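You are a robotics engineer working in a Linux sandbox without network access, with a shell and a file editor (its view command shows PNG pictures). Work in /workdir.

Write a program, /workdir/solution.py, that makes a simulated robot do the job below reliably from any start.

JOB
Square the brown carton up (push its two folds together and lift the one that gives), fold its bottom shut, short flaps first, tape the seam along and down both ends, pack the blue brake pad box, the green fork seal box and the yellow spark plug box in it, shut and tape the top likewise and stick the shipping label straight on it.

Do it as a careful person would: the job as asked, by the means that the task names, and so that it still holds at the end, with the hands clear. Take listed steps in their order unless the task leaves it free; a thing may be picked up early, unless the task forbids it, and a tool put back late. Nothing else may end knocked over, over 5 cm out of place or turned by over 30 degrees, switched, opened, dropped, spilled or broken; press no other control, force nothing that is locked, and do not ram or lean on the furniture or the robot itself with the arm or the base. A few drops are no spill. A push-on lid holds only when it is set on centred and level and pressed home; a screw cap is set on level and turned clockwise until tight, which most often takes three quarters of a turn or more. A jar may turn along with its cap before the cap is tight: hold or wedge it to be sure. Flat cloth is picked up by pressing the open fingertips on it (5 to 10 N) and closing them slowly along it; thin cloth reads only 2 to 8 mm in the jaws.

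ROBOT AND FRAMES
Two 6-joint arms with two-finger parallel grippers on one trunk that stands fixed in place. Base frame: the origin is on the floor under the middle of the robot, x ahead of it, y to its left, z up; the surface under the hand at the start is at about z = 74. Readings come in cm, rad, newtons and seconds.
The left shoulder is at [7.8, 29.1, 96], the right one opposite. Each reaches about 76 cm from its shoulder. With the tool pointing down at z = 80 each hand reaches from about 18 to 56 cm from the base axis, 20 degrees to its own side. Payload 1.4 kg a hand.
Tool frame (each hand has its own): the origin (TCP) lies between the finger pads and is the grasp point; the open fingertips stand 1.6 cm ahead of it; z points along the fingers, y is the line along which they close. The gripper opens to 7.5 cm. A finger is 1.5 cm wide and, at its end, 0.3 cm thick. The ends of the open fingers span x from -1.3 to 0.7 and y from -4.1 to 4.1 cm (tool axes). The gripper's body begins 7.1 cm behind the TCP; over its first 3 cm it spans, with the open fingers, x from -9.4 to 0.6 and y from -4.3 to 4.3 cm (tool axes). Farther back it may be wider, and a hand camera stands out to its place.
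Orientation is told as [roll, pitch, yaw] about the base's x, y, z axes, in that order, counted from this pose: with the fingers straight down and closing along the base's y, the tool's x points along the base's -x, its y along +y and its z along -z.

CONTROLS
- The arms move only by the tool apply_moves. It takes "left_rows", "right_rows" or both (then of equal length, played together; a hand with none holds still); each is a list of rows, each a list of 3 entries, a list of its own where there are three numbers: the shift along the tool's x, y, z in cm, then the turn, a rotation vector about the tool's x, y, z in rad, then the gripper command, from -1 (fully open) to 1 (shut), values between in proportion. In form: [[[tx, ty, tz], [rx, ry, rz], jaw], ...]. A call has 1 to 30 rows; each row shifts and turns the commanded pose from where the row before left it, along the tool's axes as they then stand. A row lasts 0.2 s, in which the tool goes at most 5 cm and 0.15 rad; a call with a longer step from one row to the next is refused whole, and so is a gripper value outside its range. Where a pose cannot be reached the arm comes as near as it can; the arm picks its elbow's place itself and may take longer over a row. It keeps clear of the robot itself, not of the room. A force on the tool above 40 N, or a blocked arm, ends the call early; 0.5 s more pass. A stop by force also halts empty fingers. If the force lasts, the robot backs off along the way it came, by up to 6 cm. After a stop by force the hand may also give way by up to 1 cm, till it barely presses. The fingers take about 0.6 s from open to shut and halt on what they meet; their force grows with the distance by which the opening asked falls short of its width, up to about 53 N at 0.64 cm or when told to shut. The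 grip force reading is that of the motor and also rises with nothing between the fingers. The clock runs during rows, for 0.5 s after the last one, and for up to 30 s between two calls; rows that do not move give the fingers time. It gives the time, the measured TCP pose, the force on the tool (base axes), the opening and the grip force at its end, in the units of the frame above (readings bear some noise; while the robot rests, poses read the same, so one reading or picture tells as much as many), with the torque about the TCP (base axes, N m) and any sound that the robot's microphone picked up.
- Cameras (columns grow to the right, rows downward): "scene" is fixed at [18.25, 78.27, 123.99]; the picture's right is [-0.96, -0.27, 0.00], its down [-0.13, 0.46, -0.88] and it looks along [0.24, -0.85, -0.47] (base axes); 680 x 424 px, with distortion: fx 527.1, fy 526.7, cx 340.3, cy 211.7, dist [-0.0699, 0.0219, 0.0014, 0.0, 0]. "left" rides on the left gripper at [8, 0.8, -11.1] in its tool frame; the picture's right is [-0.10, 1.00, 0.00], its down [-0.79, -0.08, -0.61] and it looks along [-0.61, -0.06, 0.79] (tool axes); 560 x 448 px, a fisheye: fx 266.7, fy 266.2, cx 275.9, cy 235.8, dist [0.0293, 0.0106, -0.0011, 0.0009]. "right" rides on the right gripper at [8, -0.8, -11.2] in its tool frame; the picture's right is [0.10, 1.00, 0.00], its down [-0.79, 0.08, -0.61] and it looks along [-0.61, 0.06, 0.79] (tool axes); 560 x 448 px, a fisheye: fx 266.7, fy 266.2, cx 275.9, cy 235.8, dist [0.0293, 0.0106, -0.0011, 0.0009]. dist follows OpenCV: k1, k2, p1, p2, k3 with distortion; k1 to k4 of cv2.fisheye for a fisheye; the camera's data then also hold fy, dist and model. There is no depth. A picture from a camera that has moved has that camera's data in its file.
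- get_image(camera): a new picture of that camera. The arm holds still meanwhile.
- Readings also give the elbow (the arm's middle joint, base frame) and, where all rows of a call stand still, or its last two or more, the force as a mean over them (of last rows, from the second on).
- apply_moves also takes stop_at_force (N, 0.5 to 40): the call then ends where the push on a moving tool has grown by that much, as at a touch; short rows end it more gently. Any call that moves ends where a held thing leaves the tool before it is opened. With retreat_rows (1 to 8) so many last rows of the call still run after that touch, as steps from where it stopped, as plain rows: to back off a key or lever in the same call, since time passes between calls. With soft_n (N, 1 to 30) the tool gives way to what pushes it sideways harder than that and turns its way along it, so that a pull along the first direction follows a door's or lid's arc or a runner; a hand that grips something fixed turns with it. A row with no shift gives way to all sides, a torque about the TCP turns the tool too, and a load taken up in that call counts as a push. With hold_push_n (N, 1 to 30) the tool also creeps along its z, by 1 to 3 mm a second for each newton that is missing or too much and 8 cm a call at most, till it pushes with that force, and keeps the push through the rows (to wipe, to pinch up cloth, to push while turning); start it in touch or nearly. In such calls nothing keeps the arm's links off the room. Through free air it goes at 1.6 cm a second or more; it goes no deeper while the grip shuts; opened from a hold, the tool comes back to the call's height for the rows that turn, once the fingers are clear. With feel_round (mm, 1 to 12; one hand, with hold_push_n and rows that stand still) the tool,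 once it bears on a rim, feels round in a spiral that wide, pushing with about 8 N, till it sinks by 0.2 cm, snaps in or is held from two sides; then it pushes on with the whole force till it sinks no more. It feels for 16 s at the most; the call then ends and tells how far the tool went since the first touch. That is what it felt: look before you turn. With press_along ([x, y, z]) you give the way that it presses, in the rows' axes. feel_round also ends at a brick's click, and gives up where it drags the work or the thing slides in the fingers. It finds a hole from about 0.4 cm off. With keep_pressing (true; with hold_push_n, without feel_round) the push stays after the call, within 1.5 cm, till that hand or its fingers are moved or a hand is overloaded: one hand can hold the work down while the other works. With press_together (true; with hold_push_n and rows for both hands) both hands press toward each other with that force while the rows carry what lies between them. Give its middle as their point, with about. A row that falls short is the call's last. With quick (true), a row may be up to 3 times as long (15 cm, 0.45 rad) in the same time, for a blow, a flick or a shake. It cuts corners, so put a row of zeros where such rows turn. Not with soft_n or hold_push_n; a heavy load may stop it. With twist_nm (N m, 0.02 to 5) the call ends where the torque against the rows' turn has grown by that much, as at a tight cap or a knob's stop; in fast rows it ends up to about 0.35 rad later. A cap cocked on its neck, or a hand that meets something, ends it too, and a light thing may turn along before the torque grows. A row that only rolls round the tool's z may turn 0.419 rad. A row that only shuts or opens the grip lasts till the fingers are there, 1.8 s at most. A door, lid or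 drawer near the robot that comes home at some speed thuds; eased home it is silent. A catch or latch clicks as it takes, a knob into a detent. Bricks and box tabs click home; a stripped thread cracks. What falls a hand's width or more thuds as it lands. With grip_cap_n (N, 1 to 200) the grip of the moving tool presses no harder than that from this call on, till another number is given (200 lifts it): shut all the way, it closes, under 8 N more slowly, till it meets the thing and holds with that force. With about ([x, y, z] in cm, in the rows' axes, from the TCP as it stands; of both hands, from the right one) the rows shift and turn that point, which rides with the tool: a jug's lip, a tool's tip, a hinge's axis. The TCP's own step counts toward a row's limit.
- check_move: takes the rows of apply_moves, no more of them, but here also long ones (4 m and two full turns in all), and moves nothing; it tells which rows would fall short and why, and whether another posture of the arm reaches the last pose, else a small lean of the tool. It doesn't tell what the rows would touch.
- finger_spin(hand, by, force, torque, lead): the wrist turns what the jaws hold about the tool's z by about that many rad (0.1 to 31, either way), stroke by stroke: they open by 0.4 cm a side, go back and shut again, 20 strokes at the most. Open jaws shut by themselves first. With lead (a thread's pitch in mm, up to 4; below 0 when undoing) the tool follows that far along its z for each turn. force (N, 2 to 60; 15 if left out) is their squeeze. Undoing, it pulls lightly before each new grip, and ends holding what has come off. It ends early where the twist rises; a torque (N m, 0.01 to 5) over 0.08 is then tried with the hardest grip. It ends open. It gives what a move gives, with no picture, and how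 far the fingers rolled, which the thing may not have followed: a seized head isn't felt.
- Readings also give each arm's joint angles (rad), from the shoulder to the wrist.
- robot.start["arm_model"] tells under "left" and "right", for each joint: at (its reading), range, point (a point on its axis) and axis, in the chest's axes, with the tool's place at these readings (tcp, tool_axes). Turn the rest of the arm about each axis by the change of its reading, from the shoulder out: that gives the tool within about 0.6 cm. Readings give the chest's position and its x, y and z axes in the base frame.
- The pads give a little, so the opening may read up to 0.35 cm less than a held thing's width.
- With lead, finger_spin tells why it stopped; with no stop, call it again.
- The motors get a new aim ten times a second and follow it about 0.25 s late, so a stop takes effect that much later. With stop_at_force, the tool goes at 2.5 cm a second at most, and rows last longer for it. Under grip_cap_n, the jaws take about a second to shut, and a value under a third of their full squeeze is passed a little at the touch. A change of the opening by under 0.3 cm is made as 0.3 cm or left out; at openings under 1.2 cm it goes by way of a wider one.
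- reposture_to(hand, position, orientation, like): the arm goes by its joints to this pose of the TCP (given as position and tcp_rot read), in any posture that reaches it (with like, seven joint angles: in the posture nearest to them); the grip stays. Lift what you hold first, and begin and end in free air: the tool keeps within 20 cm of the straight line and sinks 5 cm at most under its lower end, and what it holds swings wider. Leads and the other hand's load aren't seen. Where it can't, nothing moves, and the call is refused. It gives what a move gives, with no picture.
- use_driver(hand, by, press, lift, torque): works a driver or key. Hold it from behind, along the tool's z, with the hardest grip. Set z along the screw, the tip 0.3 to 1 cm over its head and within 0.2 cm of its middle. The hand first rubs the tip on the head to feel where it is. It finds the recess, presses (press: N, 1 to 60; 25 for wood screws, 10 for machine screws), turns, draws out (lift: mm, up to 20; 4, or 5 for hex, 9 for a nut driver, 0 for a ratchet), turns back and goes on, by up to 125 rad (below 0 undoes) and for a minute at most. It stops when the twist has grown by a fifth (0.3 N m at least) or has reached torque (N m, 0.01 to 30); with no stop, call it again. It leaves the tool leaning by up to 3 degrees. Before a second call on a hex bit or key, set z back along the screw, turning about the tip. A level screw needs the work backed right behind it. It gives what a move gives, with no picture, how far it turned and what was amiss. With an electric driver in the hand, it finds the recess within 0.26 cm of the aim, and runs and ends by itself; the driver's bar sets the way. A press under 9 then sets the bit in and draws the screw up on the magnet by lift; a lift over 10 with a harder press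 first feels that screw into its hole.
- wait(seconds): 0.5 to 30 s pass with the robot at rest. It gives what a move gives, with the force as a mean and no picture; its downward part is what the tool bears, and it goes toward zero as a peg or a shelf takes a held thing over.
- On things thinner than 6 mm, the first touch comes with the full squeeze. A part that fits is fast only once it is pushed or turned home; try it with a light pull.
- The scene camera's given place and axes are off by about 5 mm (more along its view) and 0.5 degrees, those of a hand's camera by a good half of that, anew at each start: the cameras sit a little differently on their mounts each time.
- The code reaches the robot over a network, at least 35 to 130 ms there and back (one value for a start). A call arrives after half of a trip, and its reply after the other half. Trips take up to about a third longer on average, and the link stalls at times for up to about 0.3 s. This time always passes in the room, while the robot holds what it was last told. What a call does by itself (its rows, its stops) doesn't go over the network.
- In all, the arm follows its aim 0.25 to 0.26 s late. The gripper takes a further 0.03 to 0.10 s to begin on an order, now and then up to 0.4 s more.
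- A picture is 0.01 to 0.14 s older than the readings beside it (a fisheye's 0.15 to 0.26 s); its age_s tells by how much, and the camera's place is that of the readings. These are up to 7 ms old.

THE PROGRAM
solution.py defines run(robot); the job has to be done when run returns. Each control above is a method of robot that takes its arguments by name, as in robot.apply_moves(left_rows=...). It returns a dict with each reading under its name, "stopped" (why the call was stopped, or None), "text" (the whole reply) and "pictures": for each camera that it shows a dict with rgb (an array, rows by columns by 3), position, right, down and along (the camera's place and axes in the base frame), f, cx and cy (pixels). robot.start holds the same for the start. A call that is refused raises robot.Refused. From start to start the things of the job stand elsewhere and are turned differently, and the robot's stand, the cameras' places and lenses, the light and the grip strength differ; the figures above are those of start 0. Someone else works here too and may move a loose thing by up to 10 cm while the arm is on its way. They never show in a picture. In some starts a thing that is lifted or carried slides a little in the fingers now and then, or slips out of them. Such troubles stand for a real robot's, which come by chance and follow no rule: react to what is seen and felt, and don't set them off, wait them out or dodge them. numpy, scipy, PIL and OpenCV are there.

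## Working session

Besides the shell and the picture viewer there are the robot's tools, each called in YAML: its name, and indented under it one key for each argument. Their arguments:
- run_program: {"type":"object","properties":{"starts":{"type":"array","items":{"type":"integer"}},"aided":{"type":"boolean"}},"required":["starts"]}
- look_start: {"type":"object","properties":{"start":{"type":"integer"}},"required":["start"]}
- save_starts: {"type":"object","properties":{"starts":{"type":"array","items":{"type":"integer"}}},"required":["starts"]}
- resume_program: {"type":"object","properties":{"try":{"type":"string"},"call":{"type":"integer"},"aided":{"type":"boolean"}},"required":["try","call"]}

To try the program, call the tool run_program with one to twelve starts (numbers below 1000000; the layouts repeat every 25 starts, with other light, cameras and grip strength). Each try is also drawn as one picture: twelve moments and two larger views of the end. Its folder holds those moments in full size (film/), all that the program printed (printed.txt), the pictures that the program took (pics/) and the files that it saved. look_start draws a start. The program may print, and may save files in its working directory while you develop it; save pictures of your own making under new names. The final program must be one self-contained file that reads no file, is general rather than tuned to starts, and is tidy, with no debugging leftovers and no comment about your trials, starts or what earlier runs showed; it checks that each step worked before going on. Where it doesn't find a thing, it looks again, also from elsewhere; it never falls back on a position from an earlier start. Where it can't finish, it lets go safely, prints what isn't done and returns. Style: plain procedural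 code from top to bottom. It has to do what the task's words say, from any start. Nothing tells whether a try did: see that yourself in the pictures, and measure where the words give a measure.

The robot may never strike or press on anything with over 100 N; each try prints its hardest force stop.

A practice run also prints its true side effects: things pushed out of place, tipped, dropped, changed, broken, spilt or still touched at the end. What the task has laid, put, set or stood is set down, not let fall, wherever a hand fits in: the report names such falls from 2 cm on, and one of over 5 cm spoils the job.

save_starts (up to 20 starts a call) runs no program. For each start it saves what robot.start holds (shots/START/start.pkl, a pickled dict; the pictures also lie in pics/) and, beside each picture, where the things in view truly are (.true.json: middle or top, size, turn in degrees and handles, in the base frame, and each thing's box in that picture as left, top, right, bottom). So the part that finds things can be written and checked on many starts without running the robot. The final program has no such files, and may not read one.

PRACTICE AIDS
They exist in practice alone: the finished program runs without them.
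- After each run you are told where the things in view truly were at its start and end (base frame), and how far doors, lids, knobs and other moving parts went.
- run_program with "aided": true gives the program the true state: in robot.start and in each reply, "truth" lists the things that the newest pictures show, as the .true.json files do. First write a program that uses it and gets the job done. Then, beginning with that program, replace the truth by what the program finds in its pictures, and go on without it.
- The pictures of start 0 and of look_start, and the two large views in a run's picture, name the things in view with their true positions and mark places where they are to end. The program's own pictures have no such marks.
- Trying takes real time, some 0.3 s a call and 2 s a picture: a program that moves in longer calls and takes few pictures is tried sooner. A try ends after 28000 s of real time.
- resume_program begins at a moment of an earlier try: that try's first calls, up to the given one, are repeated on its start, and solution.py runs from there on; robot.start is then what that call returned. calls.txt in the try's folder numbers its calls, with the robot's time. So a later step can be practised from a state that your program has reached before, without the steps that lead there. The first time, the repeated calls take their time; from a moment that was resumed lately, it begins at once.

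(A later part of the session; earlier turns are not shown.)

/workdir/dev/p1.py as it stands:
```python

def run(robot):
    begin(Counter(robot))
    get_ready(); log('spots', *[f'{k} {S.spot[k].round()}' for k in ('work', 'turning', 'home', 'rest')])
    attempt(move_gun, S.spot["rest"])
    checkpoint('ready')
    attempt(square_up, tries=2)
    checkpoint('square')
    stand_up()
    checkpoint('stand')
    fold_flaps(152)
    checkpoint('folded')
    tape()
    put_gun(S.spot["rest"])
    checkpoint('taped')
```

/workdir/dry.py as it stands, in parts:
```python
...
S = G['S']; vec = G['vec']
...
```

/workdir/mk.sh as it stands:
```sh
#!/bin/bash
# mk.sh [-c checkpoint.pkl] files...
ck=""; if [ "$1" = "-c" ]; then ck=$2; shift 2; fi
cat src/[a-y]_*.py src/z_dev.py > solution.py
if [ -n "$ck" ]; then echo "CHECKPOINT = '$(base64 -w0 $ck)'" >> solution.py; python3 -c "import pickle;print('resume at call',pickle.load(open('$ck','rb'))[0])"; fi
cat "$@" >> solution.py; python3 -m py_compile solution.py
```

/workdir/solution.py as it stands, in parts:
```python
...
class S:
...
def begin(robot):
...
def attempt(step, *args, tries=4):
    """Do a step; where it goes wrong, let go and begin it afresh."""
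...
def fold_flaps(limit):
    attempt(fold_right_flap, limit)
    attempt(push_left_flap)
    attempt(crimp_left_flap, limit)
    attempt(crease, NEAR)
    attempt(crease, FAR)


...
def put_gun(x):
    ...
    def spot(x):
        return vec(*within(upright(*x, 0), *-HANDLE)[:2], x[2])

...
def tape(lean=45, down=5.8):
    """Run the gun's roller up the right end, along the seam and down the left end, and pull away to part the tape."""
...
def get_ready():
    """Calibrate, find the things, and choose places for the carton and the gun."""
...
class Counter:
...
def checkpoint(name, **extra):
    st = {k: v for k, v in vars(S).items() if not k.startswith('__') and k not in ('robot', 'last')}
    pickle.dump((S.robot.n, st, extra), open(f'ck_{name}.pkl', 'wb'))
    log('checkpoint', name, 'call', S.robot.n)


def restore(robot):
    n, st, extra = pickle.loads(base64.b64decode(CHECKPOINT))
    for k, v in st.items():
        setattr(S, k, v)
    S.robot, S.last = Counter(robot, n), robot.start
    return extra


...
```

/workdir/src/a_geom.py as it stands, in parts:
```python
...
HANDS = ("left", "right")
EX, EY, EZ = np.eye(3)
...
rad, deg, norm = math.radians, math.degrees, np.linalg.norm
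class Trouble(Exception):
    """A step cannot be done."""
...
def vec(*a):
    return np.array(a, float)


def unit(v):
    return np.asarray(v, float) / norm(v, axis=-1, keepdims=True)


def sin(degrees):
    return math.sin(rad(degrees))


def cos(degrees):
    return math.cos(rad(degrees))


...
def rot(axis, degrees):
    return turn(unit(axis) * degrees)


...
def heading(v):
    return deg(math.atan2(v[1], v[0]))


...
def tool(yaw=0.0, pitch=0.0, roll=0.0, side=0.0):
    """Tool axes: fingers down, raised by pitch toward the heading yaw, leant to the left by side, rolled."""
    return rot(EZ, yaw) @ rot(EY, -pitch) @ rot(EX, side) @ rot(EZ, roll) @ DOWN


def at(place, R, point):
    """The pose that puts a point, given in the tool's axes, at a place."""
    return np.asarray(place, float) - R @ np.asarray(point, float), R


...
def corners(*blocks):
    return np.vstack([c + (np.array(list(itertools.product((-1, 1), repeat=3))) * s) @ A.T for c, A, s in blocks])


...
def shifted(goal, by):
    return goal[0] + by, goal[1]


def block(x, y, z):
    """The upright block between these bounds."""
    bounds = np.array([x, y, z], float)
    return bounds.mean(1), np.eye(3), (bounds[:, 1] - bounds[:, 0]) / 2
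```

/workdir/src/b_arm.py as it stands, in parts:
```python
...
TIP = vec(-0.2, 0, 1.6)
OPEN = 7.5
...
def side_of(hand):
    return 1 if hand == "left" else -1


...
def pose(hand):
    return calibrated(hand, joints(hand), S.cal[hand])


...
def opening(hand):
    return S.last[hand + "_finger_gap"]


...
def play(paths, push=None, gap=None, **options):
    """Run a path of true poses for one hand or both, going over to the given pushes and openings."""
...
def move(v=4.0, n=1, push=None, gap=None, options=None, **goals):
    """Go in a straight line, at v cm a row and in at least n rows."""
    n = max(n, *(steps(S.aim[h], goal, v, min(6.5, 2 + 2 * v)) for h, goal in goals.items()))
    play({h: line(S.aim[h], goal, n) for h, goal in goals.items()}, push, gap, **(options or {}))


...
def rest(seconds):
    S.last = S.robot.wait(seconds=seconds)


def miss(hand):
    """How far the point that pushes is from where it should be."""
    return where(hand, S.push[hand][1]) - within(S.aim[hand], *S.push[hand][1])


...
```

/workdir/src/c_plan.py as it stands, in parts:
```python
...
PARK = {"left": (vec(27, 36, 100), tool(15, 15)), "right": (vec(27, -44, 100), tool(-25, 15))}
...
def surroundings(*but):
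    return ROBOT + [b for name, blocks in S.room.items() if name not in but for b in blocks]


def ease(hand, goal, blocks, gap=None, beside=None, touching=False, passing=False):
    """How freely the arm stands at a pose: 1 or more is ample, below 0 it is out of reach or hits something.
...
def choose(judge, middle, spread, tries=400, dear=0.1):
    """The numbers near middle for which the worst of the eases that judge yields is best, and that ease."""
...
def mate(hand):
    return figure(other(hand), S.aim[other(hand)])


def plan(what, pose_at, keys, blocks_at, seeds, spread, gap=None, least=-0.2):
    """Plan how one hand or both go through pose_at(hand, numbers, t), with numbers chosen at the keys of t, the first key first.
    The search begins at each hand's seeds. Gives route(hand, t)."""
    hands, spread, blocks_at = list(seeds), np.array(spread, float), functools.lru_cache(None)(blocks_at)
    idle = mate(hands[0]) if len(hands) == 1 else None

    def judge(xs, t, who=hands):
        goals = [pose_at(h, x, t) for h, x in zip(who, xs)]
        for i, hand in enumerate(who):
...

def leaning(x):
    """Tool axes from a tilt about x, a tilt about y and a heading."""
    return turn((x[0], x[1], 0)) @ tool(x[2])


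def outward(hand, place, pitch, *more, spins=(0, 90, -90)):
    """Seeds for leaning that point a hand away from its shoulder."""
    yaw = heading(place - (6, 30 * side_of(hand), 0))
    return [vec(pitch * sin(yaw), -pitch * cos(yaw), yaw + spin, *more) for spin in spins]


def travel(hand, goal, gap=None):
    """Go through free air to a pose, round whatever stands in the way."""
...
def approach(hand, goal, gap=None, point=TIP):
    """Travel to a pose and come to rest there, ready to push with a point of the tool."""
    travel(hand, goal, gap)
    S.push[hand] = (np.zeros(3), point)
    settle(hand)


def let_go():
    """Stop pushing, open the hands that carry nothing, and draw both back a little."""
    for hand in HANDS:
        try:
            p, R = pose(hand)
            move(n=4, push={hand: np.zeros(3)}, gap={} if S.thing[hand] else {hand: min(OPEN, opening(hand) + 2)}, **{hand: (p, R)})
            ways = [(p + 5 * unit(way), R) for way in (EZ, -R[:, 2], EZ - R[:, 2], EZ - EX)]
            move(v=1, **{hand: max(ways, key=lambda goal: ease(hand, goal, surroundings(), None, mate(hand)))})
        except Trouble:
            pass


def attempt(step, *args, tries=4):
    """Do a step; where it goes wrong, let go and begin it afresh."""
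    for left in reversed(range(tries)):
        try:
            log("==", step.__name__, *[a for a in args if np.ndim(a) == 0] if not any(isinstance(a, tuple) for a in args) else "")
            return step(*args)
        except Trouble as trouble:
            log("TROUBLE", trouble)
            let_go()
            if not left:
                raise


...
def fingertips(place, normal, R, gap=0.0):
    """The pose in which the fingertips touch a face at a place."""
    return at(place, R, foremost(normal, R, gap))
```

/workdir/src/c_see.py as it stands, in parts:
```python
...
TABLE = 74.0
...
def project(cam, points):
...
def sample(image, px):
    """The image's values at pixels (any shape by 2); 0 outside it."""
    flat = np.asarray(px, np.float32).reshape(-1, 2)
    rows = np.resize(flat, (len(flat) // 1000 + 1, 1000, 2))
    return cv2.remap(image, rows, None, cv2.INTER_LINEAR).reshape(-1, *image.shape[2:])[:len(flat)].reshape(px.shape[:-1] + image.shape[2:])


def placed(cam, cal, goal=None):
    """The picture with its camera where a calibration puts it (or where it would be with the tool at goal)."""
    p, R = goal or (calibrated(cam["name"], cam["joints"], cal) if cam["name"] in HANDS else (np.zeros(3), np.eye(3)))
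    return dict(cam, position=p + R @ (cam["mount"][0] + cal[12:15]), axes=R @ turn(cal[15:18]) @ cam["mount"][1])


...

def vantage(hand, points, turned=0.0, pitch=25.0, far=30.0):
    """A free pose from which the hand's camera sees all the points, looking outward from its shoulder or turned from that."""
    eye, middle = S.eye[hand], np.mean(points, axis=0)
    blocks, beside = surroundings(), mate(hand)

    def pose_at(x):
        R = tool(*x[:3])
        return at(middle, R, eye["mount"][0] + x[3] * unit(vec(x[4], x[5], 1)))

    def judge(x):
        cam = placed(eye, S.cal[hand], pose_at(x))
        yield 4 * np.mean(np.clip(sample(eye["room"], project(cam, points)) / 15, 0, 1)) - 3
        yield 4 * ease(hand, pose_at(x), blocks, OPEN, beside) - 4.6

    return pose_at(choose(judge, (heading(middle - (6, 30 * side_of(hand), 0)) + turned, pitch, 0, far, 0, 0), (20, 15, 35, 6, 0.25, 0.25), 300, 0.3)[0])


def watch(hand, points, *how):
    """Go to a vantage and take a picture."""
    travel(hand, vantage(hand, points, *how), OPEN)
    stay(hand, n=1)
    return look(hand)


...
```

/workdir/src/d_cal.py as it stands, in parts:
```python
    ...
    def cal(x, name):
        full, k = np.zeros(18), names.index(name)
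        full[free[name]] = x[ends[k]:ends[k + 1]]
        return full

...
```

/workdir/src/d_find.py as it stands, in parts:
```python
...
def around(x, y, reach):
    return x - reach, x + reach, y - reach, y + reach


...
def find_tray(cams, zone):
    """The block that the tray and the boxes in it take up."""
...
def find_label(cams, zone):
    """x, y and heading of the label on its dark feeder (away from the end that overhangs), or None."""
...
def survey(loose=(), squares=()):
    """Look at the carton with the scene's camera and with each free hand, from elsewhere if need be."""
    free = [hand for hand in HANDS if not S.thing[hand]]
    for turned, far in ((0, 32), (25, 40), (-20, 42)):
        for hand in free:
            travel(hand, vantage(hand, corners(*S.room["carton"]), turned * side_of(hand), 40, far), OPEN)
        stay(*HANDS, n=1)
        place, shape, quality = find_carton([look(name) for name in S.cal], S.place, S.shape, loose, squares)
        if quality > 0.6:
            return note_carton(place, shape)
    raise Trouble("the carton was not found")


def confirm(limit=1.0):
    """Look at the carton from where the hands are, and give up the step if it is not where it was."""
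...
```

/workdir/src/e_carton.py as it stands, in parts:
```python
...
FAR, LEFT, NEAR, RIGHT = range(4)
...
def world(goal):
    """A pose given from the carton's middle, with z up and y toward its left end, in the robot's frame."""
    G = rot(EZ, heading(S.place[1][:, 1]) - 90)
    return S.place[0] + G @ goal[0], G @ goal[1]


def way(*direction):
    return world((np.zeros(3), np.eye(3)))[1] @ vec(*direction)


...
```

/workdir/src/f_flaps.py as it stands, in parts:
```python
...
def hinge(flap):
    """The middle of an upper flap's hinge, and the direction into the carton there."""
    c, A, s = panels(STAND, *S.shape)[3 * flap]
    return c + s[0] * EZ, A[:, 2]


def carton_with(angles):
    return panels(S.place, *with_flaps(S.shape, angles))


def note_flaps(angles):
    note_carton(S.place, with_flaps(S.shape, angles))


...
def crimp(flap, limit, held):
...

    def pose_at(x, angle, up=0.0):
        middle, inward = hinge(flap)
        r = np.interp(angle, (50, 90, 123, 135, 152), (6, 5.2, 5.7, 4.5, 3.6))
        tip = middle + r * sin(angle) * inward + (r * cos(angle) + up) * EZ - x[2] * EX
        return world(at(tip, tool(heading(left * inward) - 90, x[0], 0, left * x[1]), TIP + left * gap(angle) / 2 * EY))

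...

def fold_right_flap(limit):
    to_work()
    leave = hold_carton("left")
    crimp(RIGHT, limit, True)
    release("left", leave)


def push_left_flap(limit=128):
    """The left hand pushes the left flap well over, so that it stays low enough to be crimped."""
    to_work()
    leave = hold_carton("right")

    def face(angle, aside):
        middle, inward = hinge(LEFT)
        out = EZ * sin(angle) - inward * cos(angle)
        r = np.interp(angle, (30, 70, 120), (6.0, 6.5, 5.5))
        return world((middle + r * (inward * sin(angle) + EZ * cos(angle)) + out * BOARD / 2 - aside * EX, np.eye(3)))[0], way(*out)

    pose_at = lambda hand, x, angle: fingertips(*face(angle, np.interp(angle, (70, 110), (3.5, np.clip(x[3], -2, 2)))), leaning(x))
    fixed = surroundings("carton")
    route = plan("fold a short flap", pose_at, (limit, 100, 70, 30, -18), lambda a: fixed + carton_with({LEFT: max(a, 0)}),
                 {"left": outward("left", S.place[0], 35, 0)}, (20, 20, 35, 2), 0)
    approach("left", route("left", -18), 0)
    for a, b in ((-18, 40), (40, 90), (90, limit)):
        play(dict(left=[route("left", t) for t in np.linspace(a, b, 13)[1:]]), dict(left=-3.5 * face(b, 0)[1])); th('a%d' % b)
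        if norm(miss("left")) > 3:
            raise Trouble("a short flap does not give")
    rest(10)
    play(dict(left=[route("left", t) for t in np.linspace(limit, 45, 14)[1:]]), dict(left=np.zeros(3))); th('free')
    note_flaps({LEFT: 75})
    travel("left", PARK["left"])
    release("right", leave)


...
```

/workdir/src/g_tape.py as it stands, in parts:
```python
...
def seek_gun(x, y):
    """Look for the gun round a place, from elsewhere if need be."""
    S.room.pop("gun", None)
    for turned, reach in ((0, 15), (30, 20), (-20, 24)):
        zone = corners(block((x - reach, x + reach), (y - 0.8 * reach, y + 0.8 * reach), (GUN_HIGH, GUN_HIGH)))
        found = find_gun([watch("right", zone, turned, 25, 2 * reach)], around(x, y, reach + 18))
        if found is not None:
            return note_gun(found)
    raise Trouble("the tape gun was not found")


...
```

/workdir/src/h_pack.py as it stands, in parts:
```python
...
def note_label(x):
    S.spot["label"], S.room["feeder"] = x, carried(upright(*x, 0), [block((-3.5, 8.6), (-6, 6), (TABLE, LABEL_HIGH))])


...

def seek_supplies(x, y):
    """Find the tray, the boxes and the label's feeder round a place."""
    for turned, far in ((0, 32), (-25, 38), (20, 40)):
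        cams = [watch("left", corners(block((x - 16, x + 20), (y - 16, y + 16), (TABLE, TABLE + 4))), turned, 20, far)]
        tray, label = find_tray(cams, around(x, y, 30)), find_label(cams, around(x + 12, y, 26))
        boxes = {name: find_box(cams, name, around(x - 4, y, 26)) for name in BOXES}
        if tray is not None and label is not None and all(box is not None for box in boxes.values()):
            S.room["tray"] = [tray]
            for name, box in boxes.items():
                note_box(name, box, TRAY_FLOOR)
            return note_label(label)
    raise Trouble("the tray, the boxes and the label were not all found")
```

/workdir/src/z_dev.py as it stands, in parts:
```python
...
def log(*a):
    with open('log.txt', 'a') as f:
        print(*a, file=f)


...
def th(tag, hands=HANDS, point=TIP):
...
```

View /tmp/a.png

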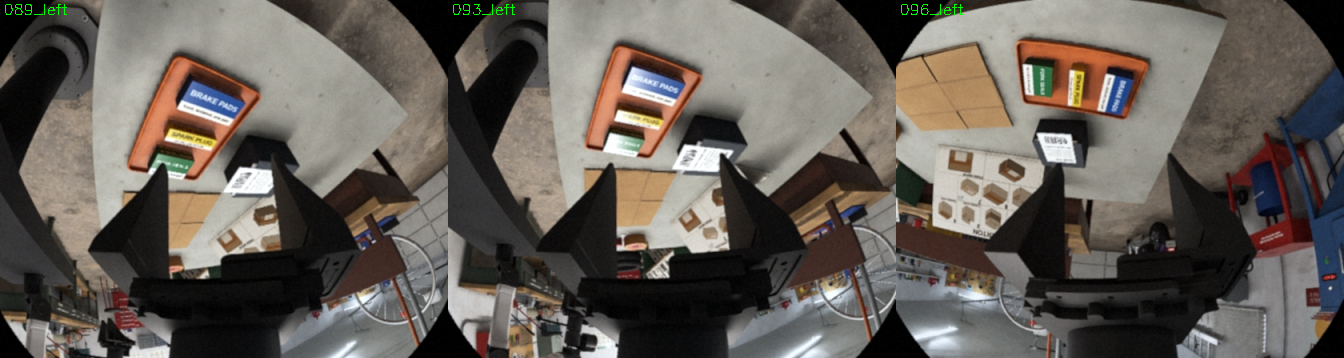

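```bash
cd /workdir; python3 - <<'EOF'
p='src/c_see.py'; s=open(p).read()
a=s.index('def vantage'); b=s.index('def watch')
s=s[:a]+'''def vantage(hand, points, back, high, turned=0.0):
    """A free pose from which the hand's camera sees the points: about this far back from them toward the shoulder,
    or turned from that way, and this high over them."""
    eye, middle = S.eye[hand], np.mean(points, axis=0)
    blocks, beside = surroundings(), mate(hand)
    yaw = heading(middle - (6, 30 * side_of(hand), 0)) + turned
    pose_at = lambda x: at(middle + rot(EZ, yaw) @ x[3:], tool(*x[:3]), eye["mount"][0])

    def judge(x):
        cam = placed(eye, S.cal[hand], pose_at(x))
        yield 4 * np.mean(np.clip(sample(eye["room"], project(cam, points)) / 15, 0, 1)) - 3
        yield 4 * ease(hand, pose_at(x), blocks, OPEN, beside) - 4.6

    return pose_at(choose(judge, (yaw, deg(math.atan2(back, high)) - 15, 0, -back, 0, high), (25, 15, 35, 4, 4, 3), 300, 0.3)[0])


'''+s[b:]
open(p,'w').write(s)
p='src/d_find.py'; s=open(p).read()
s=s.replace("for turned, far in ((0, 32), (25, 40), (-20, 42)):","for back, high, turned in ((26, 22, 0), (30, 28, 20), (22, 30, -15)):")
s=s.replace('''vantage(hand, corners(*S.room["carton"]), turned * side_of(hand), 40, far)''','''vantage(hand, corners(*S.room["carton"]), back, high, turned * side_of(hand))''')
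open(p,'w').write(s)
p='src/g_tape.py'; s=open(p).read()
s=s.replace('''watch("right", zone, turned, 25, 2 * reach)''','''watch("right", zone, reach, 12 + reach, turned)''')
open(p,'w').write(s)
p='src/h_pack.py'; s=open(p).read()
a=s.index('def seek_supplies')
s=s[:a]+'''def seek_supplies(x, y):
    """Find the tray and the label's feeder round a place."""
    tray = label = None
    for how in ((14, 32, 20), (10, 34, 50), (18, 30, -10)):
        cams = [watch("left", corners(block((x - 16, x + 20), (y - 14, y + 14), (TABLE, TABLE + 4))), *how)]
        tray = tray or find_tray(cams, around(x, y, 30))
        label = find_label(cams, around(x + 12, y, 26)) if label is None else label
        if tray is not None and label is not None:
            S.room["tray"], S.room["boxes"] = [tray], [(tray[0] + EZ, tray[1], tray[2] + (-1.5, -1.5, 1))]
            return note_label(label)
    raise Trouble("the tray and the label were not both found")
'''
open(p,'w').write(s)

p='src/c_plan.py'; s=open(p).read()
s=s.replace('''def plan(what, pose_at, keys, blocks_at, seeds, spread, gap=None, least=-0.2):''','''def plan(what, pose_at, keys, blocks_at, seeds, spread, gap=None, least=-0.2):''')
a=s.index('def plan('); b=s.index('def leaning')
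s=s[:a]+'''def plan(what, hand, pose_at, keys, blocks_at, gap_at, seeds, spread):
    """Plan how a hand goes through pose_at(numbers, t), with numbers chosen at the keys of t, the first key first.
    The search begins at each of the seeds. Gives route(t)."""
    spread, blocks_at, beside = np.array(spread, float), functools.lru_cache(None)(blocks_at), mate(hand)
    free = lambda x, t: ease(hand, pose_at(x, t), blocks_at(t), gap_at(t), beside, touching=True)
    low, found = -np.inf, None
    for first in sorted((choose(lambda x: [free(x, keys[0])], seed, spread, 200) for seed in seeds), key=lambda f: -f[1]):
        chosen, worst = {}, 1.0
        for t in keys:
            near = min(chosen, key=lambda k: abs(k - t), default=t)
            start = chosen.get(near, first[0])
            chosen[t], value = choose(lambda x: (free(*a) for a in ((x, t), ((x + start) / 2, (t + near) / 2))), start, spread / 1.5, 300)
            worst = min(worst, value)
        low, found = max((low, found), (worst, chosen), key=lambda f: f[0])
        if low > 0.7:
            break
    log("plan", what, round(float(low), 2), *[f"{t:.0f}:{found[t].round().astype(int).tolist()}" for t in sorted(found)])
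    if low < -0.2:
        raise Trouble(f"there is no room to {what}")
    ts = sorted(found)
    return lambda t: pose_at(vec(*(np.interp(t, ts, column) for column in np.array([found[k] for k in ts]).T)), t)


'''+s[b:]
a=s.index('def let_go'); b=s.index('def attempt')
s=s[:a]+'''def let_go():
    """Stop pushing, open the hands that carry nothing, and draw both back a little."""
    for hand in sorted(HANDS, key=opening, reverse=True):
        try:
            p, R = pose(hand)
            move(n=4, push={hand: np.zeros(3)}, gap={} if S.thing[hand] else {hand: min(OPEN, opening(hand) + 2)}, **{hand: (p, R)})
            ways = [(p + far * unit(way), R) for far in (5, 2.5) for way in (-R[:, 2], EZ - R[:, 2], EZ, EZ - EX)]
            move(v=1, **{hand: max(ways, key=lambda goal: min(0.3, ease(hand, goal, surroundings("carton"), None, mate(hand), passing=True)))})
        except Trouble:
            pass


'''+s[b:]
open(p,'w').write(s)

p='src/f_flaps.py'; s=open(p).read()
a=s.index('    def pose_at(x, angle, up=0.0):\n        middle, inward = hinge(flap)\n        r = np.interp(angle, (50'); b=s.index('def fold_right_flap')
s=s[:a]+'''    def pose_at(x, angle):
        middle, inward = hinge(flap)
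        r = np.interp(angle, (50, 90, 123, 135, 152), (6, 5.2, 5.7, 4.5, 3.6))
        aside = np.clip(x[2], np.interp(angle, (45, 100), (4.5, -5)) if held else -5, 5.5)
        lean = np.clip(x[1], np.interp(angle, (60, 123), (-15, 5)), 20)
        tip = middle + r * sin(angle) * inward + r * cos(angle) * EZ - aside * EX
        return world(at(tip, tool(heading(left * inward) - 90, x[0], 0, left * lean), TIP + left * gap(angle) / 2 * EY))

    if not held:
        travel("left", PARK["left"])
    fixed = surroundings("carton")
    route = plan("fold a short flap", "right", pose_at, (limit, 123, 90) + (65, 40, -15) * held, lambda a: fixed + carton_with({flap: max(a, 0)}), gap,
                 [(5, 12, 2)], (12, 8, 2.5))
    approach("right", route(-15) if held else shifted(route(90), 4 * EZ), gap(0), TIP + left * 3 * EY)
    if held:
        for a, b in ((-15, 30), (30, 60), (60, 90)):
            push = 3.0 * (way(*hinge(flap)[1]) * cos(b) - EZ * sin(b))
            play(dict(right=[route(t) for t in np.linspace(a, b, 9)[1:]]), dict(right=push)); th('a%d' % b)
            if norm(miss("right")) > 2.2:
                raise Trouble("a short flap does not give")
    else:
        confirm()
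        move(v=0.6, right=route(90), push=dict(right=-2.3 * EZ)); th('a90')
    for angle in (106, 123, 135, limit):
        move(v=0.6, n=4, right=route(angle), gap=dict(right=gap(angle)), push=dict(right=-2.3 * EZ)); th('k%d' % angle)
        if norm(miss("right")) > 2.2:
            raise Trouble("a short flap does not give")
    rest(10)
    move(n=5, right=route(123), gap=dict(right=gap(123)), push=dict(right=np.zeros(3)))
    move(v=1, right=route(90), gap=dict(right=gap(90)))
    move(v=1, right=shifted(route(90), 4 * EZ)); th('free')
    note_flaps({flap: 92})


'''+s[b:]
s=s.replace('''    pose_at = lambda hand, x, angle: fingertips(*face(angle, np.interp(angle, (70, 110), (3.5, np.clip(x[3], -2, 2)))), leaning(x))''','''    pose_at = lambda x, angle: fingertips(*face(angle, np.interp(angle, (60, 110), (4.5, np.clip(x[3], -2, 2)))), leaning(x))''')
s=s.replace('''plan("fold a short flap", pose_at, (limit, 100, 70, 30, -18), lambda a: fixed + carton_with({LEFT: max(a, 0)}),
                 {"left": outward("left", S.place[0], 35, 0)}, (20, 20, 35, 2), 0)''','''plan("fold a short flap", "left", pose_at, (limit, 100, 70, 30, -18), lambda a: fixed + carton_with({LEFT: max(a, 0)}), lambda a: 0,
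                 outward("left", S.place[0], 35, 0), (20, 20, 35, 2))''')
s=s.replace('route("left", ','route(')
open(p,'w').write(s)
EOF
./mk.sh dev/p1.py; for k in 1 2 6 21; do OMP_NUM_THREADS=1 python3 dry.py $k; grep -e '^plan' /tmp/dry/log.txt | cut -c1-180; done
```

```text
1 ok 205 cpu 15 []
plan fold a short flap 1.0 -15:[24, 1, 4] 40:[17, 4, 4] 65:[12, 4, 4] 90:[9, 6, 4] 123:[8, 6, 4] 152:[7, 6, 3]
plan fold a short flap 0.76 -18:[-64, -16, -52, -1] 30:[-64, -16, -52, -1] 70:[-64, -16, -52, -1] 100:[-37, -24, -43, -1] 128:[-36, -19, -62, 0]
plan fold a short flap 1.0 90:[-2, 12, 4] 123:[-2, 12, 4] 152:[6, 15, 3]
2 ok 201 cpu 17 []
plan fold a short flap 0.93 -15:[24, -1, 2] 40:[19, 2, 2] 65:[19, 2, 2] 90:[19, 2, 2] 123:[19, 2, 2] 152:[19, 3, 2]
plan fold a short flap 0.66 -18:[-63, -15, -98, 1] 30:[-63, -15, -98, 1] 70:[-62, -16, -101, 1] 100:[-59, -15, -102, 1] 128:[-39, -8, -98, 2]
plan fold a short flap 1.0 90:[-2, 12, 4] 123:[-2, 12, 4] 152:[6, 15, 3]
6 ok 201 cpu 18 ['plan fold a short flap 0.37 -18:[-62, -37, -53, 3] 30:[-62, -37, -53, 3] 70:[-62, -37, -53, 3] 100:[-50, -42, -57, 3] 128:[-39, -24, -69, 3]']
plan fold a short flap 0.93 -15:[28, -2, 2] 40:[20, 2, 2] 65:[19, 2, 2] 90:[19, 2, 2] 123:[19, 2, 2] 152:[19, 3, 2]
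plan fold a short flap 0.37 -18:[-62, -37, -53, 3] 30:[-62, -37, -53, 3] 70:[-62, -37, -53, 3] 100:[-50, -42, -57, 3] 128:[-39, -24, -69, 3]
plan fold a short flap 1.0 90:[-2, 12, 4] 123:[-2, 12, 4] 152:[6, 15, 3]
21 ok 202 cpu 16 []
plan fold a short flap 0.93 -15:[23, 0, 2] 40:[19, 2, 2] 65:[19, 2, 2] 90:[19, 2, 2] 123:[19, 2, 2] 152:[19, 3, 2]
plan fold a short flap 0.79 -18:[-42, -41, 20, -1] 30:[-42, -41, 20, -1] 70:[-41, -41, 14, -1] 100:[-23, -42, 7, -2] 128:[-20, -32, -12, -2]
plan fold a short flap 1.0 90:[-2, 12, 4] 123:[-2, 12, 4] 152:[6, 15, 3]
```

```bash
cd /workdir; cat > dev/p1.py <<'EOF'

def stages():
    def ready():
        get_ready(); log('spots', *[f'{k} {S.spot[k].round()}' for k in ('work', 'turning', 'home', 'rest')])
        attempt(move_gun, S.spot["rest"])
    def taped():
        tape(); put_gun(S.spot["rest"])
    return dict(ready=ready, square=lambda: attempt(square_up, tries=2), stand=stand_up, folded=lambda: fold_flaps(152), taped=taped)


def run(robot):
    todo = stages(); names = list(todo)
    if 'CHECKPOINT' in globals():
        restore(robot); names = names[names.index(FROM) + 1:]
    else:
        begin(Counter(robot))
    for name in names:
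        try:
            todo[name]()
        except Trouble as t:
            log('FAILED', name, t); print('FAILED', name, t); return
        checkpoint(name)
        if name == globals().get('STOP'): return
EOF
cat > go.sh <<'EOF'
#!/bin/bash
# go.sh [run/ck_name.pkl | -] [stop] [extra dev files]
ck=$1; stop=$2; shift 2
if [ "$ck" = "-" ]; then ./mk.sh dev/p1.py "$@"; else f=$(ls runs/${ck%%:*}*/ck_${ck##*:}.pkl | head -1); ./mk.sh -c $f dev/p1.py "$@"; echo "FROM = '${ck##*:}'" >> solution.py; dirname $f; fi
echo "STOP = '$stop'" >> solution.py
EOF
chmod +x go.sh; ./go.sh 067:stand taped
```

```text
resume at call 180
runs/067_start1
```

resume_program:
  try: "067_start1"
  call: 180
  aided: true

```text
start 1: the program ran to its end; ended at 705 s after 218 calls; force stops 0; side effects: none; picture: runs/068_start1/film.png
truly, at the start (base frame, cm): brown carton middle [48.0, -12.0, 74.2], turned -90.0 degrees; blue brake pad box middle [46.6, 25.2, 75.8], turned -9.0 degrees; brown carton inside top [43.5, -12.0, 81.8], turned -90.0 degrees; green fork seal box middle [43.9, 10.5, 75.7], turned -10.0 degrees; yellow spark plug box middle [45.8, 17.7, 75.7], turned -8.0 degrees; shipping label middle [59.9, 13.0, 81.5], turned -90.0 degrees; brown carton left bottom flap middle [39.5, -8.5, 74.8], turned to 0.0 degrees (shut 90.0, open 0.0); brown carton front bottom flap middle [39.1, -12.0, 74.2], turned to 0.0 degrees (shut 90.0, open 0.0); brown carton left wall middle [48.0, -8.5, 74.8], turned to 2.0 degrees (shut 90.0, open 0.0); brown carton back bottom flap middle [39.1, -27.0, 75.1], turned to 0.0 degrees (shut 90.0, open 0.0); brown carton right bottom flap middle [39.5, -30.5, 74.4], turned to -0.0 degrees (shut 90.0, open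 0.0); brown carton back wall middle [48.0, -27.0, 75.1], turned to 178.0 degrees (shut 90.0, open 0.0); brown carton left top flap middle [56.5, -8.5, 74.8], turned to 0.0 degrees (shut 90.0, open 0.0); brown carton front top flap middle [56.9, -12.0, 74.2], turned to 0.0 degrees (shut 90.0, open 0.0); brown carton right wall middle [48.0, -30.5, 74.4], turned to 2.0 degrees (shut 90.0, open 0.0); brown carton back top flap middle [56.9, -27.0, 75.1], turned to 0.0 degrees (shut 90.0, open 0.0)
truly, at the end (base frame, cm): brown carton middle [41.4, -28.9, 86.6], turned -56.0 degrees; blue brake pad box middle [46.6, 25.2, 75.8], turned -9.0 degrees; green fork seal box middle [43.9, 10.5, 75.7], turned -10.0 degrees; yellow spark plug box middle [45.8, 17.7, 75.7], turned -8.0 degrees; shipping label middle [59.9, 13.0, 81.5], turned -90.0 degrees; brown carton left bottom flap middle [41.8, -15.7, 95.1], turned to 1.3 degrees (shut 90.0, open 0.0); brown carton left wall middle [41.8, -15.6, 86.6], turned to 87.4 degrees (shut 90.0, open 0.0); brown carton right bottom flap middle [52.2, -30.9, 91.1], turned to 93.9 degrees (shut 90.0, open 0.0); brown carton right wall middle [54.3, -34.2, 86.6], turned to 87.4 degrees (shut 90.0, open 0.0); brown carton front bottom flap middle [41.4, -29.0, 95.5], turned to -1.0 degrees (shut 90.0, open 0.0); brown carton left top flap middle [41.8, -15.6, 78.2], turned to -0.0 degrees (shut 90.0, open 0.0); brown carton right top flap middle [54.2, -34.2, 78.2], turned to -0.0 degrees (shut 90.0, open 0.0); brown carton back bottom flap middle [54.5, -20.9, 95.5], turned to 0.0 degrees (shut 90.0, open 0.0); brown carton back wall middle [54.5, -20.9, 86.6], turned to 92.6 degrees (shut 90.0, open 0.0); brown carton front top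 flap middle [41.4, -29.0, 77.8], turned to -0.9 degrees (shut 90.0, open 0.0); red tape gun middle [40.8, -58.8, 76.9], turned 29.0 degrees
truly, parts that move: brown carton left bottom flap turns from 90 (shut) to 0 (open) degrees: 0 at the start, -1.4 to 11 on the way, 1.3 at the end; brown carton front bottom flap turns from 90 (shut) to 0 (open) degrees: 0 at the start, -1.4 to 0.9 on the way, -1 at the end; brown carton left wall turns from 90 (shut) to 0 (open) degrees: 2 at the start, 2 to 133.4 on the way, 87.4 at the end; brown carton back bottom flap turns from 90 (shut) to 0 (open) degrees: 0 at the start, 0 to 0 on the way, 0 at the end; brown carton right bottom flap turns from 90 (shut) to 0 (open) degrees: -0 at the start, -0 to 156 on the way, 93.9 at the end; brown carton back wall turns from 90 (shut) to 0 (open) degrees: 178 at the start, 46.6 to 178 on the way, 92.6 at the end; brown carton left top flap turns from 90 (shut) to 0 (open) degrees: 0 at the start, 0 to 0 on the way, -0 at the end; brown carton front top flap turns from 90 (shut) to 0 (open) degrees: 0 at the start, -1.4 to 1.8 on the way, -0.9 at the end
FAILED folded a move was stopped in row 12 (left hand): the arm was blocked (hand on something outside); the commanded pose is now the measured one
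```

```bash
cd /workdir; cat > lg.sh <<'EOF'
#!/bin/bash
# lg.sh run [from-pattern] [lines]
f=$(ls -d runs/$1* | head -1)/log.txt
if [ -n "$2" ]; then sed -n "/$2/,\$p" $f; else cat $f; fi | sed 's/  */ /g; s/\[ /[/g; s/ \]/]/g' | cut -c1-${W:-190} | head -${3:-70}
EOF
chmod +x lg.sh; ./lg.sh 068 "hold the carton" 50
```

```text
decide hold the carton [48.89 7.18] 1.0
carton [-0.13 0.06 -0.27 86.51] [0.98 0.65 0.91] [0.97 0.99 0.99] err [-0.13 -0.33 0.] spread 0.07 sq 92.7
pinch #222 [40.1, -27.0, 86.6] -56.0 90 rb=2 ft=2 lw=90 L[36.7 -22.6 97.] e[-0.1 -0.1 0.2] F[-3 4 0] g0.3 R[27.4 -44.4 98.6] e[-0.1 -0.1 0.1] F[-1 2 -1] g7.5
plan fold a short flap 0.75 -15:[12, -9, 4] 40:[17, 2, 4] 65:[13, 3, 4] 90:[9, 4, 4] 123:[6, 5, 4] 152:[11, 9, 3]
a30 #225 [40.0, -27.0, 86.6] -56.0 90 rb=16 ft=1 lw=98 L[36.7 -22.6 96.9] e[-0.2 -0.2 0.1] F[-3 4 1] g0.3 R[49.9 -36.5 97.] e[0.9 -1.4 0.5] F[7 -5 3] g7.2
a60 #226 [40.2, -26.8, 86.6] -56.0 90 fb=-1 rb=26 lw=97 L[36.7 -22.6 96.9] e[-0.2 -0.1 0.1] F[-3 4 0] g0.3 R[50.3 -35.5 95.6] e[1.8 -2.5 1.6] F[1 -6 8] g7.1
TROUBLE a short flap does not give
== fold_right_flap 152
carton [0.19 -0.38 0.42 90.15] [0.92 0.53 0.81] [0.98 0.97 0.99] err [-0.09 -0.51 0.] spread 0.04 sq 89.6
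decide hold the carton [48.89 7.18] 1.0
carton [-0.09 0.18 -0.29 89.39] [1. 0.58 0.92] [0.99 0.99 0.99] err [-0.18 -0.33 0.] spread 0.04 sq 89.6
pinch #248 [40.1, -26.9, 86.6] -57.0 90 rb=10 lw=90 L[36.8 -22.6 96.9] e[0.1 -0.2 0.1] F[3 -5 1] g0.3 R[27.6 -44.2 98.6] e[0. 0. 0.1] F[-1 1 -2] g7.4
plan fold a short flap 0.95 -15:[31, 8, 4] 40:[17, 3, 4] 65:[13, 4, 4] 90:[10, 6, 4] 123:[8, 7, 4] 152:[11, 9, 3]
a30 #251 [40.1, -26.8, 86.7] -57.0 90 rb=29 lw=90 L[36.8 -22.5 96.9] e[0. -0.1 0.1] F[1 -3 0] g0.3 R[49.9 -35.6 96.4] e[0.7 -0.4 0.1] F[7 -4 3] g7.4
a60 #252 [40.0, -26.8, 86.6] -57.0 90 rb=63 lw=90 L[36.8 -22.5 96.9] e[0. -0.1 0.1] F[1 -2 0] g0.3 R[48.6 -33.6 93.9] e[0.1 -0.4 -0.] F[1 -2 4] g7.4
a90 #253 [40.0, -26.8, 86.6] -57.0 90 rb=91 lw=90 L[36.8 -22.5 96.9] e[0. -0.1 0.1] F[2 -4 1] g0.3 R[48.2 -33. 90.9] e[-0.3 -0. -0.] F[-5 0 2] g7.4
k106 #254 [40.0, -26.8, 86.6] -57.0 90 rb=108 lw=90 L[36.8 -22.5 96.9] e[0. -0.1 0.1] F[2 -4 0] g0.3 R[48.2 -33. 89.5] e[-0.2 -0.3 0.] F[-1 -1 4] g6.8
k123 #255 [40.0, -26.8, 86.6] -57.0 90 rb=122 lw=90 L[36.8 -22.5 96.9] e[0. -0.1 0.1] F[2 -4 0] g0.3 R[48.4 -33. 88.] e[-0.2 -0. 0.2] F[-4 1 3] g6.5
k135 #256 [40.0, -26.8, 86.7] -57.0 90 rb=134 lw=91 L[36.8 -22.5 96.9] e[0. -0.1 0.1] F[3 -4 0] g0.3 R[48.5 -32.9 87.8] e[-0.5 0.2 -0.1] F[-6 1 2] g3.9
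 !! 257 stopped in row 4 (right hand): the held thing left the tool; the commanded pose is now the measured one stopped in row 4 (right hand): the held thing left the tool; the commanded pos
TROUBLE a move was stopped in row 4 (right hand): the held thing left the tool; the commanded pose is now the measured one
== fold_right_flap 152
carton [-0.88 -0.13 -3.98 88.09] [0.92 0.49 0.8] [0.98 0.93 0.94] err [-0.11 -0.48 0.] spread 0.04 sq 91.5
decide hold the carton [47.19 7.1] 1.0
carton [0. -0.25 0.19 89.1] [1. 0.51 0.95] [1. 0.88 0.99] err [-0.18 -0.33 0.] spread 0.06 sq 89.8
pinch #281 [38.9, -26.9, 86.7] -60.0 90 lb=1 rb=83 lw=90 L[35.8 -22.5 97.3] e[-0.1 -0.3 0.6] F[-1 2 -1] g0.3 R[27.5 -44.5 98.4] e[-0. -0.2 -0.1] F[-1 0 -1] g7.2
plan fold a short flap 1.0 -15:[28, 8, 4] 40:[16, 5, 4] 65:[12, 6, 4] 90:[8, 6, 4] 123:[8, 6, 4] 152:[9, 12, 3]
a30 #283 [38.9, -26.9, 86.6] -60.0 90 lb=1 rb=83 lw=90 L[35.8 -22.5 97.3] e[-0.1 -0.3 0.6] F[-1 1 0] g0.3 R[46.4 -34.5 95.6] e[-1. 1.2 -0.6] F[5 -2 1] g7.2
a60 #284 [38.9, -26.9, 86.6] -60.0 90 lb=1 rb=83 lw=90 L[35.8 -22.5 97.3] e[-0.1 -0.3 0.6] F[-1 2 0] g0.3 R[45.9 -33.1 93.] e[-1.1 0.6 -0.9] F[0 0 0] g7.2
a90 #285 [38.9, -26.9, 86.6] -60.0 90 lb=1 rb=97 lw=89 L[35.8 -22.5 97.3] e[-0.1 -0.3 0.6] F[-1 2 0] g0.3 R[46.5 -33.3 90.3] e[-0.6 0.1 -0.6] F[-4 1 0] g7.2
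k106 #286 [38.9, -26.9, 86.6] -60.0 90 lb=1 rb=112 lw=87 L[35.8 -22.5 97.3] e[-0.1 -0.3 0.6] F[0 2 1] g0.3 R[46.7 -33.5 89.] e[-0.2 -0.2 -0.4] F[1 0 3] g6.9
k123 #287 [38.9, -26.9, 86.6] -60.0 90 lb=1 rb=124 lw=87 L[35.8 -22.5 97.3] e[-0.1 -0.3 0.6] F[-1 2 0] g0.3 R[46.9 -33.6 87.6] e[-0.3 -0.1 -0.2] F[0 0 4] g6.6
k135 #288 [38.9, -26.9, 86.6] -60.0 90 lb=1 rb=136 lw=89 L[35.8 -22.5 97.3] e[-0.1 -0.3 0.6] F[-1 2 1] g0.3 R[47.1 -33.5 87.4] e[-0.4 0. -0.4] F[-5 2 0] g3.8
k152 #289 [38.9, -26.9, 86.6] -60.0 90 lb=1 rb=156 lw=92 L[35.9 -22.5 97.3] e[-0.1 -0.3 0.6] F[0 2 0] g0.3 R[47.6 -34.1 87.3] e[-0.5 -0.1 -0.6] F[-6 2 -1] g2.0
free #293 [38.9, -27.0, 86.6] -60.0 90 lb=1 rb=94 lw=89 L[35.9 -22.5 97.3] e[-0.1 -0.3 0.6] F[-1 1 1] g0.3 R[47.3 -33.3 94.9] e[0.2 0.1 0.] F[-5 1 -2] g7.0
== push_left_flap
carton [0.13 -0.33 0.62 90.62] [0.94 0.48 0.9] [0.98 0.97 0.99] err [-0.05 -0.51 0.] spread 0.04 sq 89.1
decide hold the carton [23.48 7.25] 1.0
carton [-0.1 0.03 -0.17 90.15] [0.95 0.62 0.78] [0.97 0.97 0.97] err [-0.15 -0.49 0.] spread 0.05 sq 89.1
pinch #309 [39.1, -26.8, 86.7] -60.0 90 lb=1 rb=94 lw=89 L[32.7 -13.3 99.3] e[-0.4 -0. -0.9] F[2 -3 2] g7.5 R[43. -34.5 96.5] e[0.1 0. 0.2] F[3 -1 2] g0.3
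plan fold a short flap 0.89 -18:[-60, -24, -50, -2] 30:[-60, -24, -50, -2] 70:[-60, -24, -50, -2] 100:[-52, -33, -63, -2] 128:[-32, -23, -61, -1]
a40 #314 [40.1, -28.4, 86.9] -62.0 90 lb=6 rb=94 lw=87 L[37.2 -17.7 92.] e[-0.8 2.1 -4.7] F[-4 9 -1] g0.0 R[43.6 -35.9 96.8] e[0.7 -1.4 0.5] F[2 -4 1] g0.3
TROUBLE a short flap does not give
== push_left_flap
carton [1.64 -3.05 0.79 92.14] [0.93 0.46 0.93] [0.98 0.96 0.98] err [-0.14 -0.43 0.] spread 0.04 sq 87.4
decide clamp the carton [35. 35. 0. 25.] 1.0
decide clamp the carton [53.77 49.57 10.43 21.4] 1.0
carton [-0.07 -0.1 0.06 91.9] [0.95 0.59 0.86] [0.98 0.97 0.99] err [-0.21 -0.53 0.] spread 0.07 sq 87.4
clamp #340 [40.7, -30.2, 86.6] -59.0 90 lb=1 rb=94 lw=89 L[40. -13.7 89.] e[-0.1 -0.3 0.2] F[-8 11 0] g7.4 R[56.2 -38.9 89.4] e[0.2 0.2 -0.1] F[8 -9 -1] g7.4
 !! 341 stopped in row 12 (left hand): the arm was blocked (hand on something outside); the commanded pose is now the measured one stopped in row 12 (left hand): the arm was blocked (hand on
```

```bash
cd /workdir; ./lg.sh 068 "!! 341" 30 | cut -c1-170; grep -h "blocked" runs/*/log.txt runs/*/printed.txt | cut -c1-140 | sed 's/[0-9]\+ //' | sort | uniq -c | sort -rn | head -20
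```

```text
 !! 341 stopped in row 12 (left hand): the arm was blocked (hand on something outside); the commanded pose is now the measured one stopped in row 12 (left hand): the arm 
TROUBLE a move was stopped in row 12 (left hand): the arm was blocked (hand on something outside); the commanded pose is now the measured one
== push_left_flap
carton [-0.32 2.07 1.2 90.92] [0.92 0.62 0.97] [0.98 0.97 0.99] err [-0.03 -0.61 0.] spread 0.06 sq 89.5
decide hold the carton [23.09 7.] 1.0
carton [-0.24 0.06 -0.12 90.48] [0.91 0.61 0.74] [0.99 0.97 0.98] err [-0.27 -0.55 0.] spread 0.04 sq 89.5
pinch #363 [40.4, -28.0, 86.7] -58.0 90 lb=1 rb=94 bt=1 lw=89 L[33.8 -14.1 104.6] e[-0.2 -0.2 0.6] F[1 -1 0] g7.5 R[44.2 -35.1 96.2] e[0.1 0.2 -0.1] F[0 0 0] g0.3
plan fold a short flap 0.81 -18:[-42, -35, 22, 2] 30:[-42, -35, 22, 2] 70:[-42, -35, 22, 2] 100:[-28, -32, 15, 2] 128:[-22, -26, 10, 2]
a40 #368 [41.5, -29.4, 86.8] -60.0 90 lb=11 rb=94 lw=87 L[38.4 -19.3 94.2] e[-0.8 1.3 -2.1] F[-6 9 1] g0.0 R[45. -36.3 96.4] e[0.9 -1. 0.1] F[2 -4 2] g0.3
a90 #369 [42.8, -30.7, 87.0] -62.0 90 fb=-1 lb=1 rb=94 bt=1 ft=-1 lw=87 L[40.7 -19.7 88.5] e[-1.2 2.2 -3.4] F[-4 6 1] g0.0 R[45.9 -37.5 96.7] e[1.8 -2.2 0.4] F[1 -4 2] g0
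TROUBLE a short flap does not give
== push_left_flap
carton [3.34 -4.04 -1.72 92.61] [0.95 0.59 0.92] [0.99 0.98 0.99] err [-0.31 -0.62 0.] spread 0.07 sq 87.5
decide clamp the carton [35.45 35.04 -0.12 25.49] 1.0
decide clamp the carton [44.77 37.18 -8.33 6.46] 1.0
carton [0.07 0.05 -0.95 91.7] [0.95 0.58 0.8] [0.99 0.95 0.99] err [-0.24 -0.57 0.] spread 0.06 sq 87.5
clamp #393 [43.4, -31.6, 86.7] -60.0 90 fb=-1 lb=1 rb=94 ft=-1 lw=87 L[43.3 -15.3 89.1] e[-0.1 -0.2 0.3] F[-7 11 0] g7.4 R[57.6 -41.9 89.5] e[-0.1 0.1 -0.3] F[8 -11 0] g7
 !! 394 stopped in row 12 (left hand): the arm was blocked (hand on something outside); the commanded pose is now the measured one stopped in row 12 (left hand): the arm 
TROUBLE a move was stopped in row 12 (left hand): the arm was blocked (hand on something outside); the commanded pose is now the measured one
FAILED folded a move was stopped in row 12 (left hand): the arm was blocked (hand on something outside); the commanded pose is now the measured one
      2 TROUBLE a move was stopped in row (left hand): the arm was blocked (hand on something outside); the commanded pose is now the measured on
      2 FAILED folded a move was stopped in row (left hand): the arm was blocked (hand on something outside); the commanded pose is now the measu
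      2    !! stopped in row 12 (left hand): the arm was blocked (hand on something outside); the commanded pose is now the measured one stopped
      1 STOP stopped in row (right hand): the arm was blocked; the commanded pose is now the measured one
      1 STOP stopped in row (right hand): the arm was blocked (hand on something outside); the commanded pose is now the measured one
      1 STOP stopped in row (left hand): the arm was blocked; the commanded pose is now the measured one
      1    !! stopped in row 3 (left hand): the arm was blocked; the commanded pose is now the measured one stopped in row 3 (left hand): the ar
```

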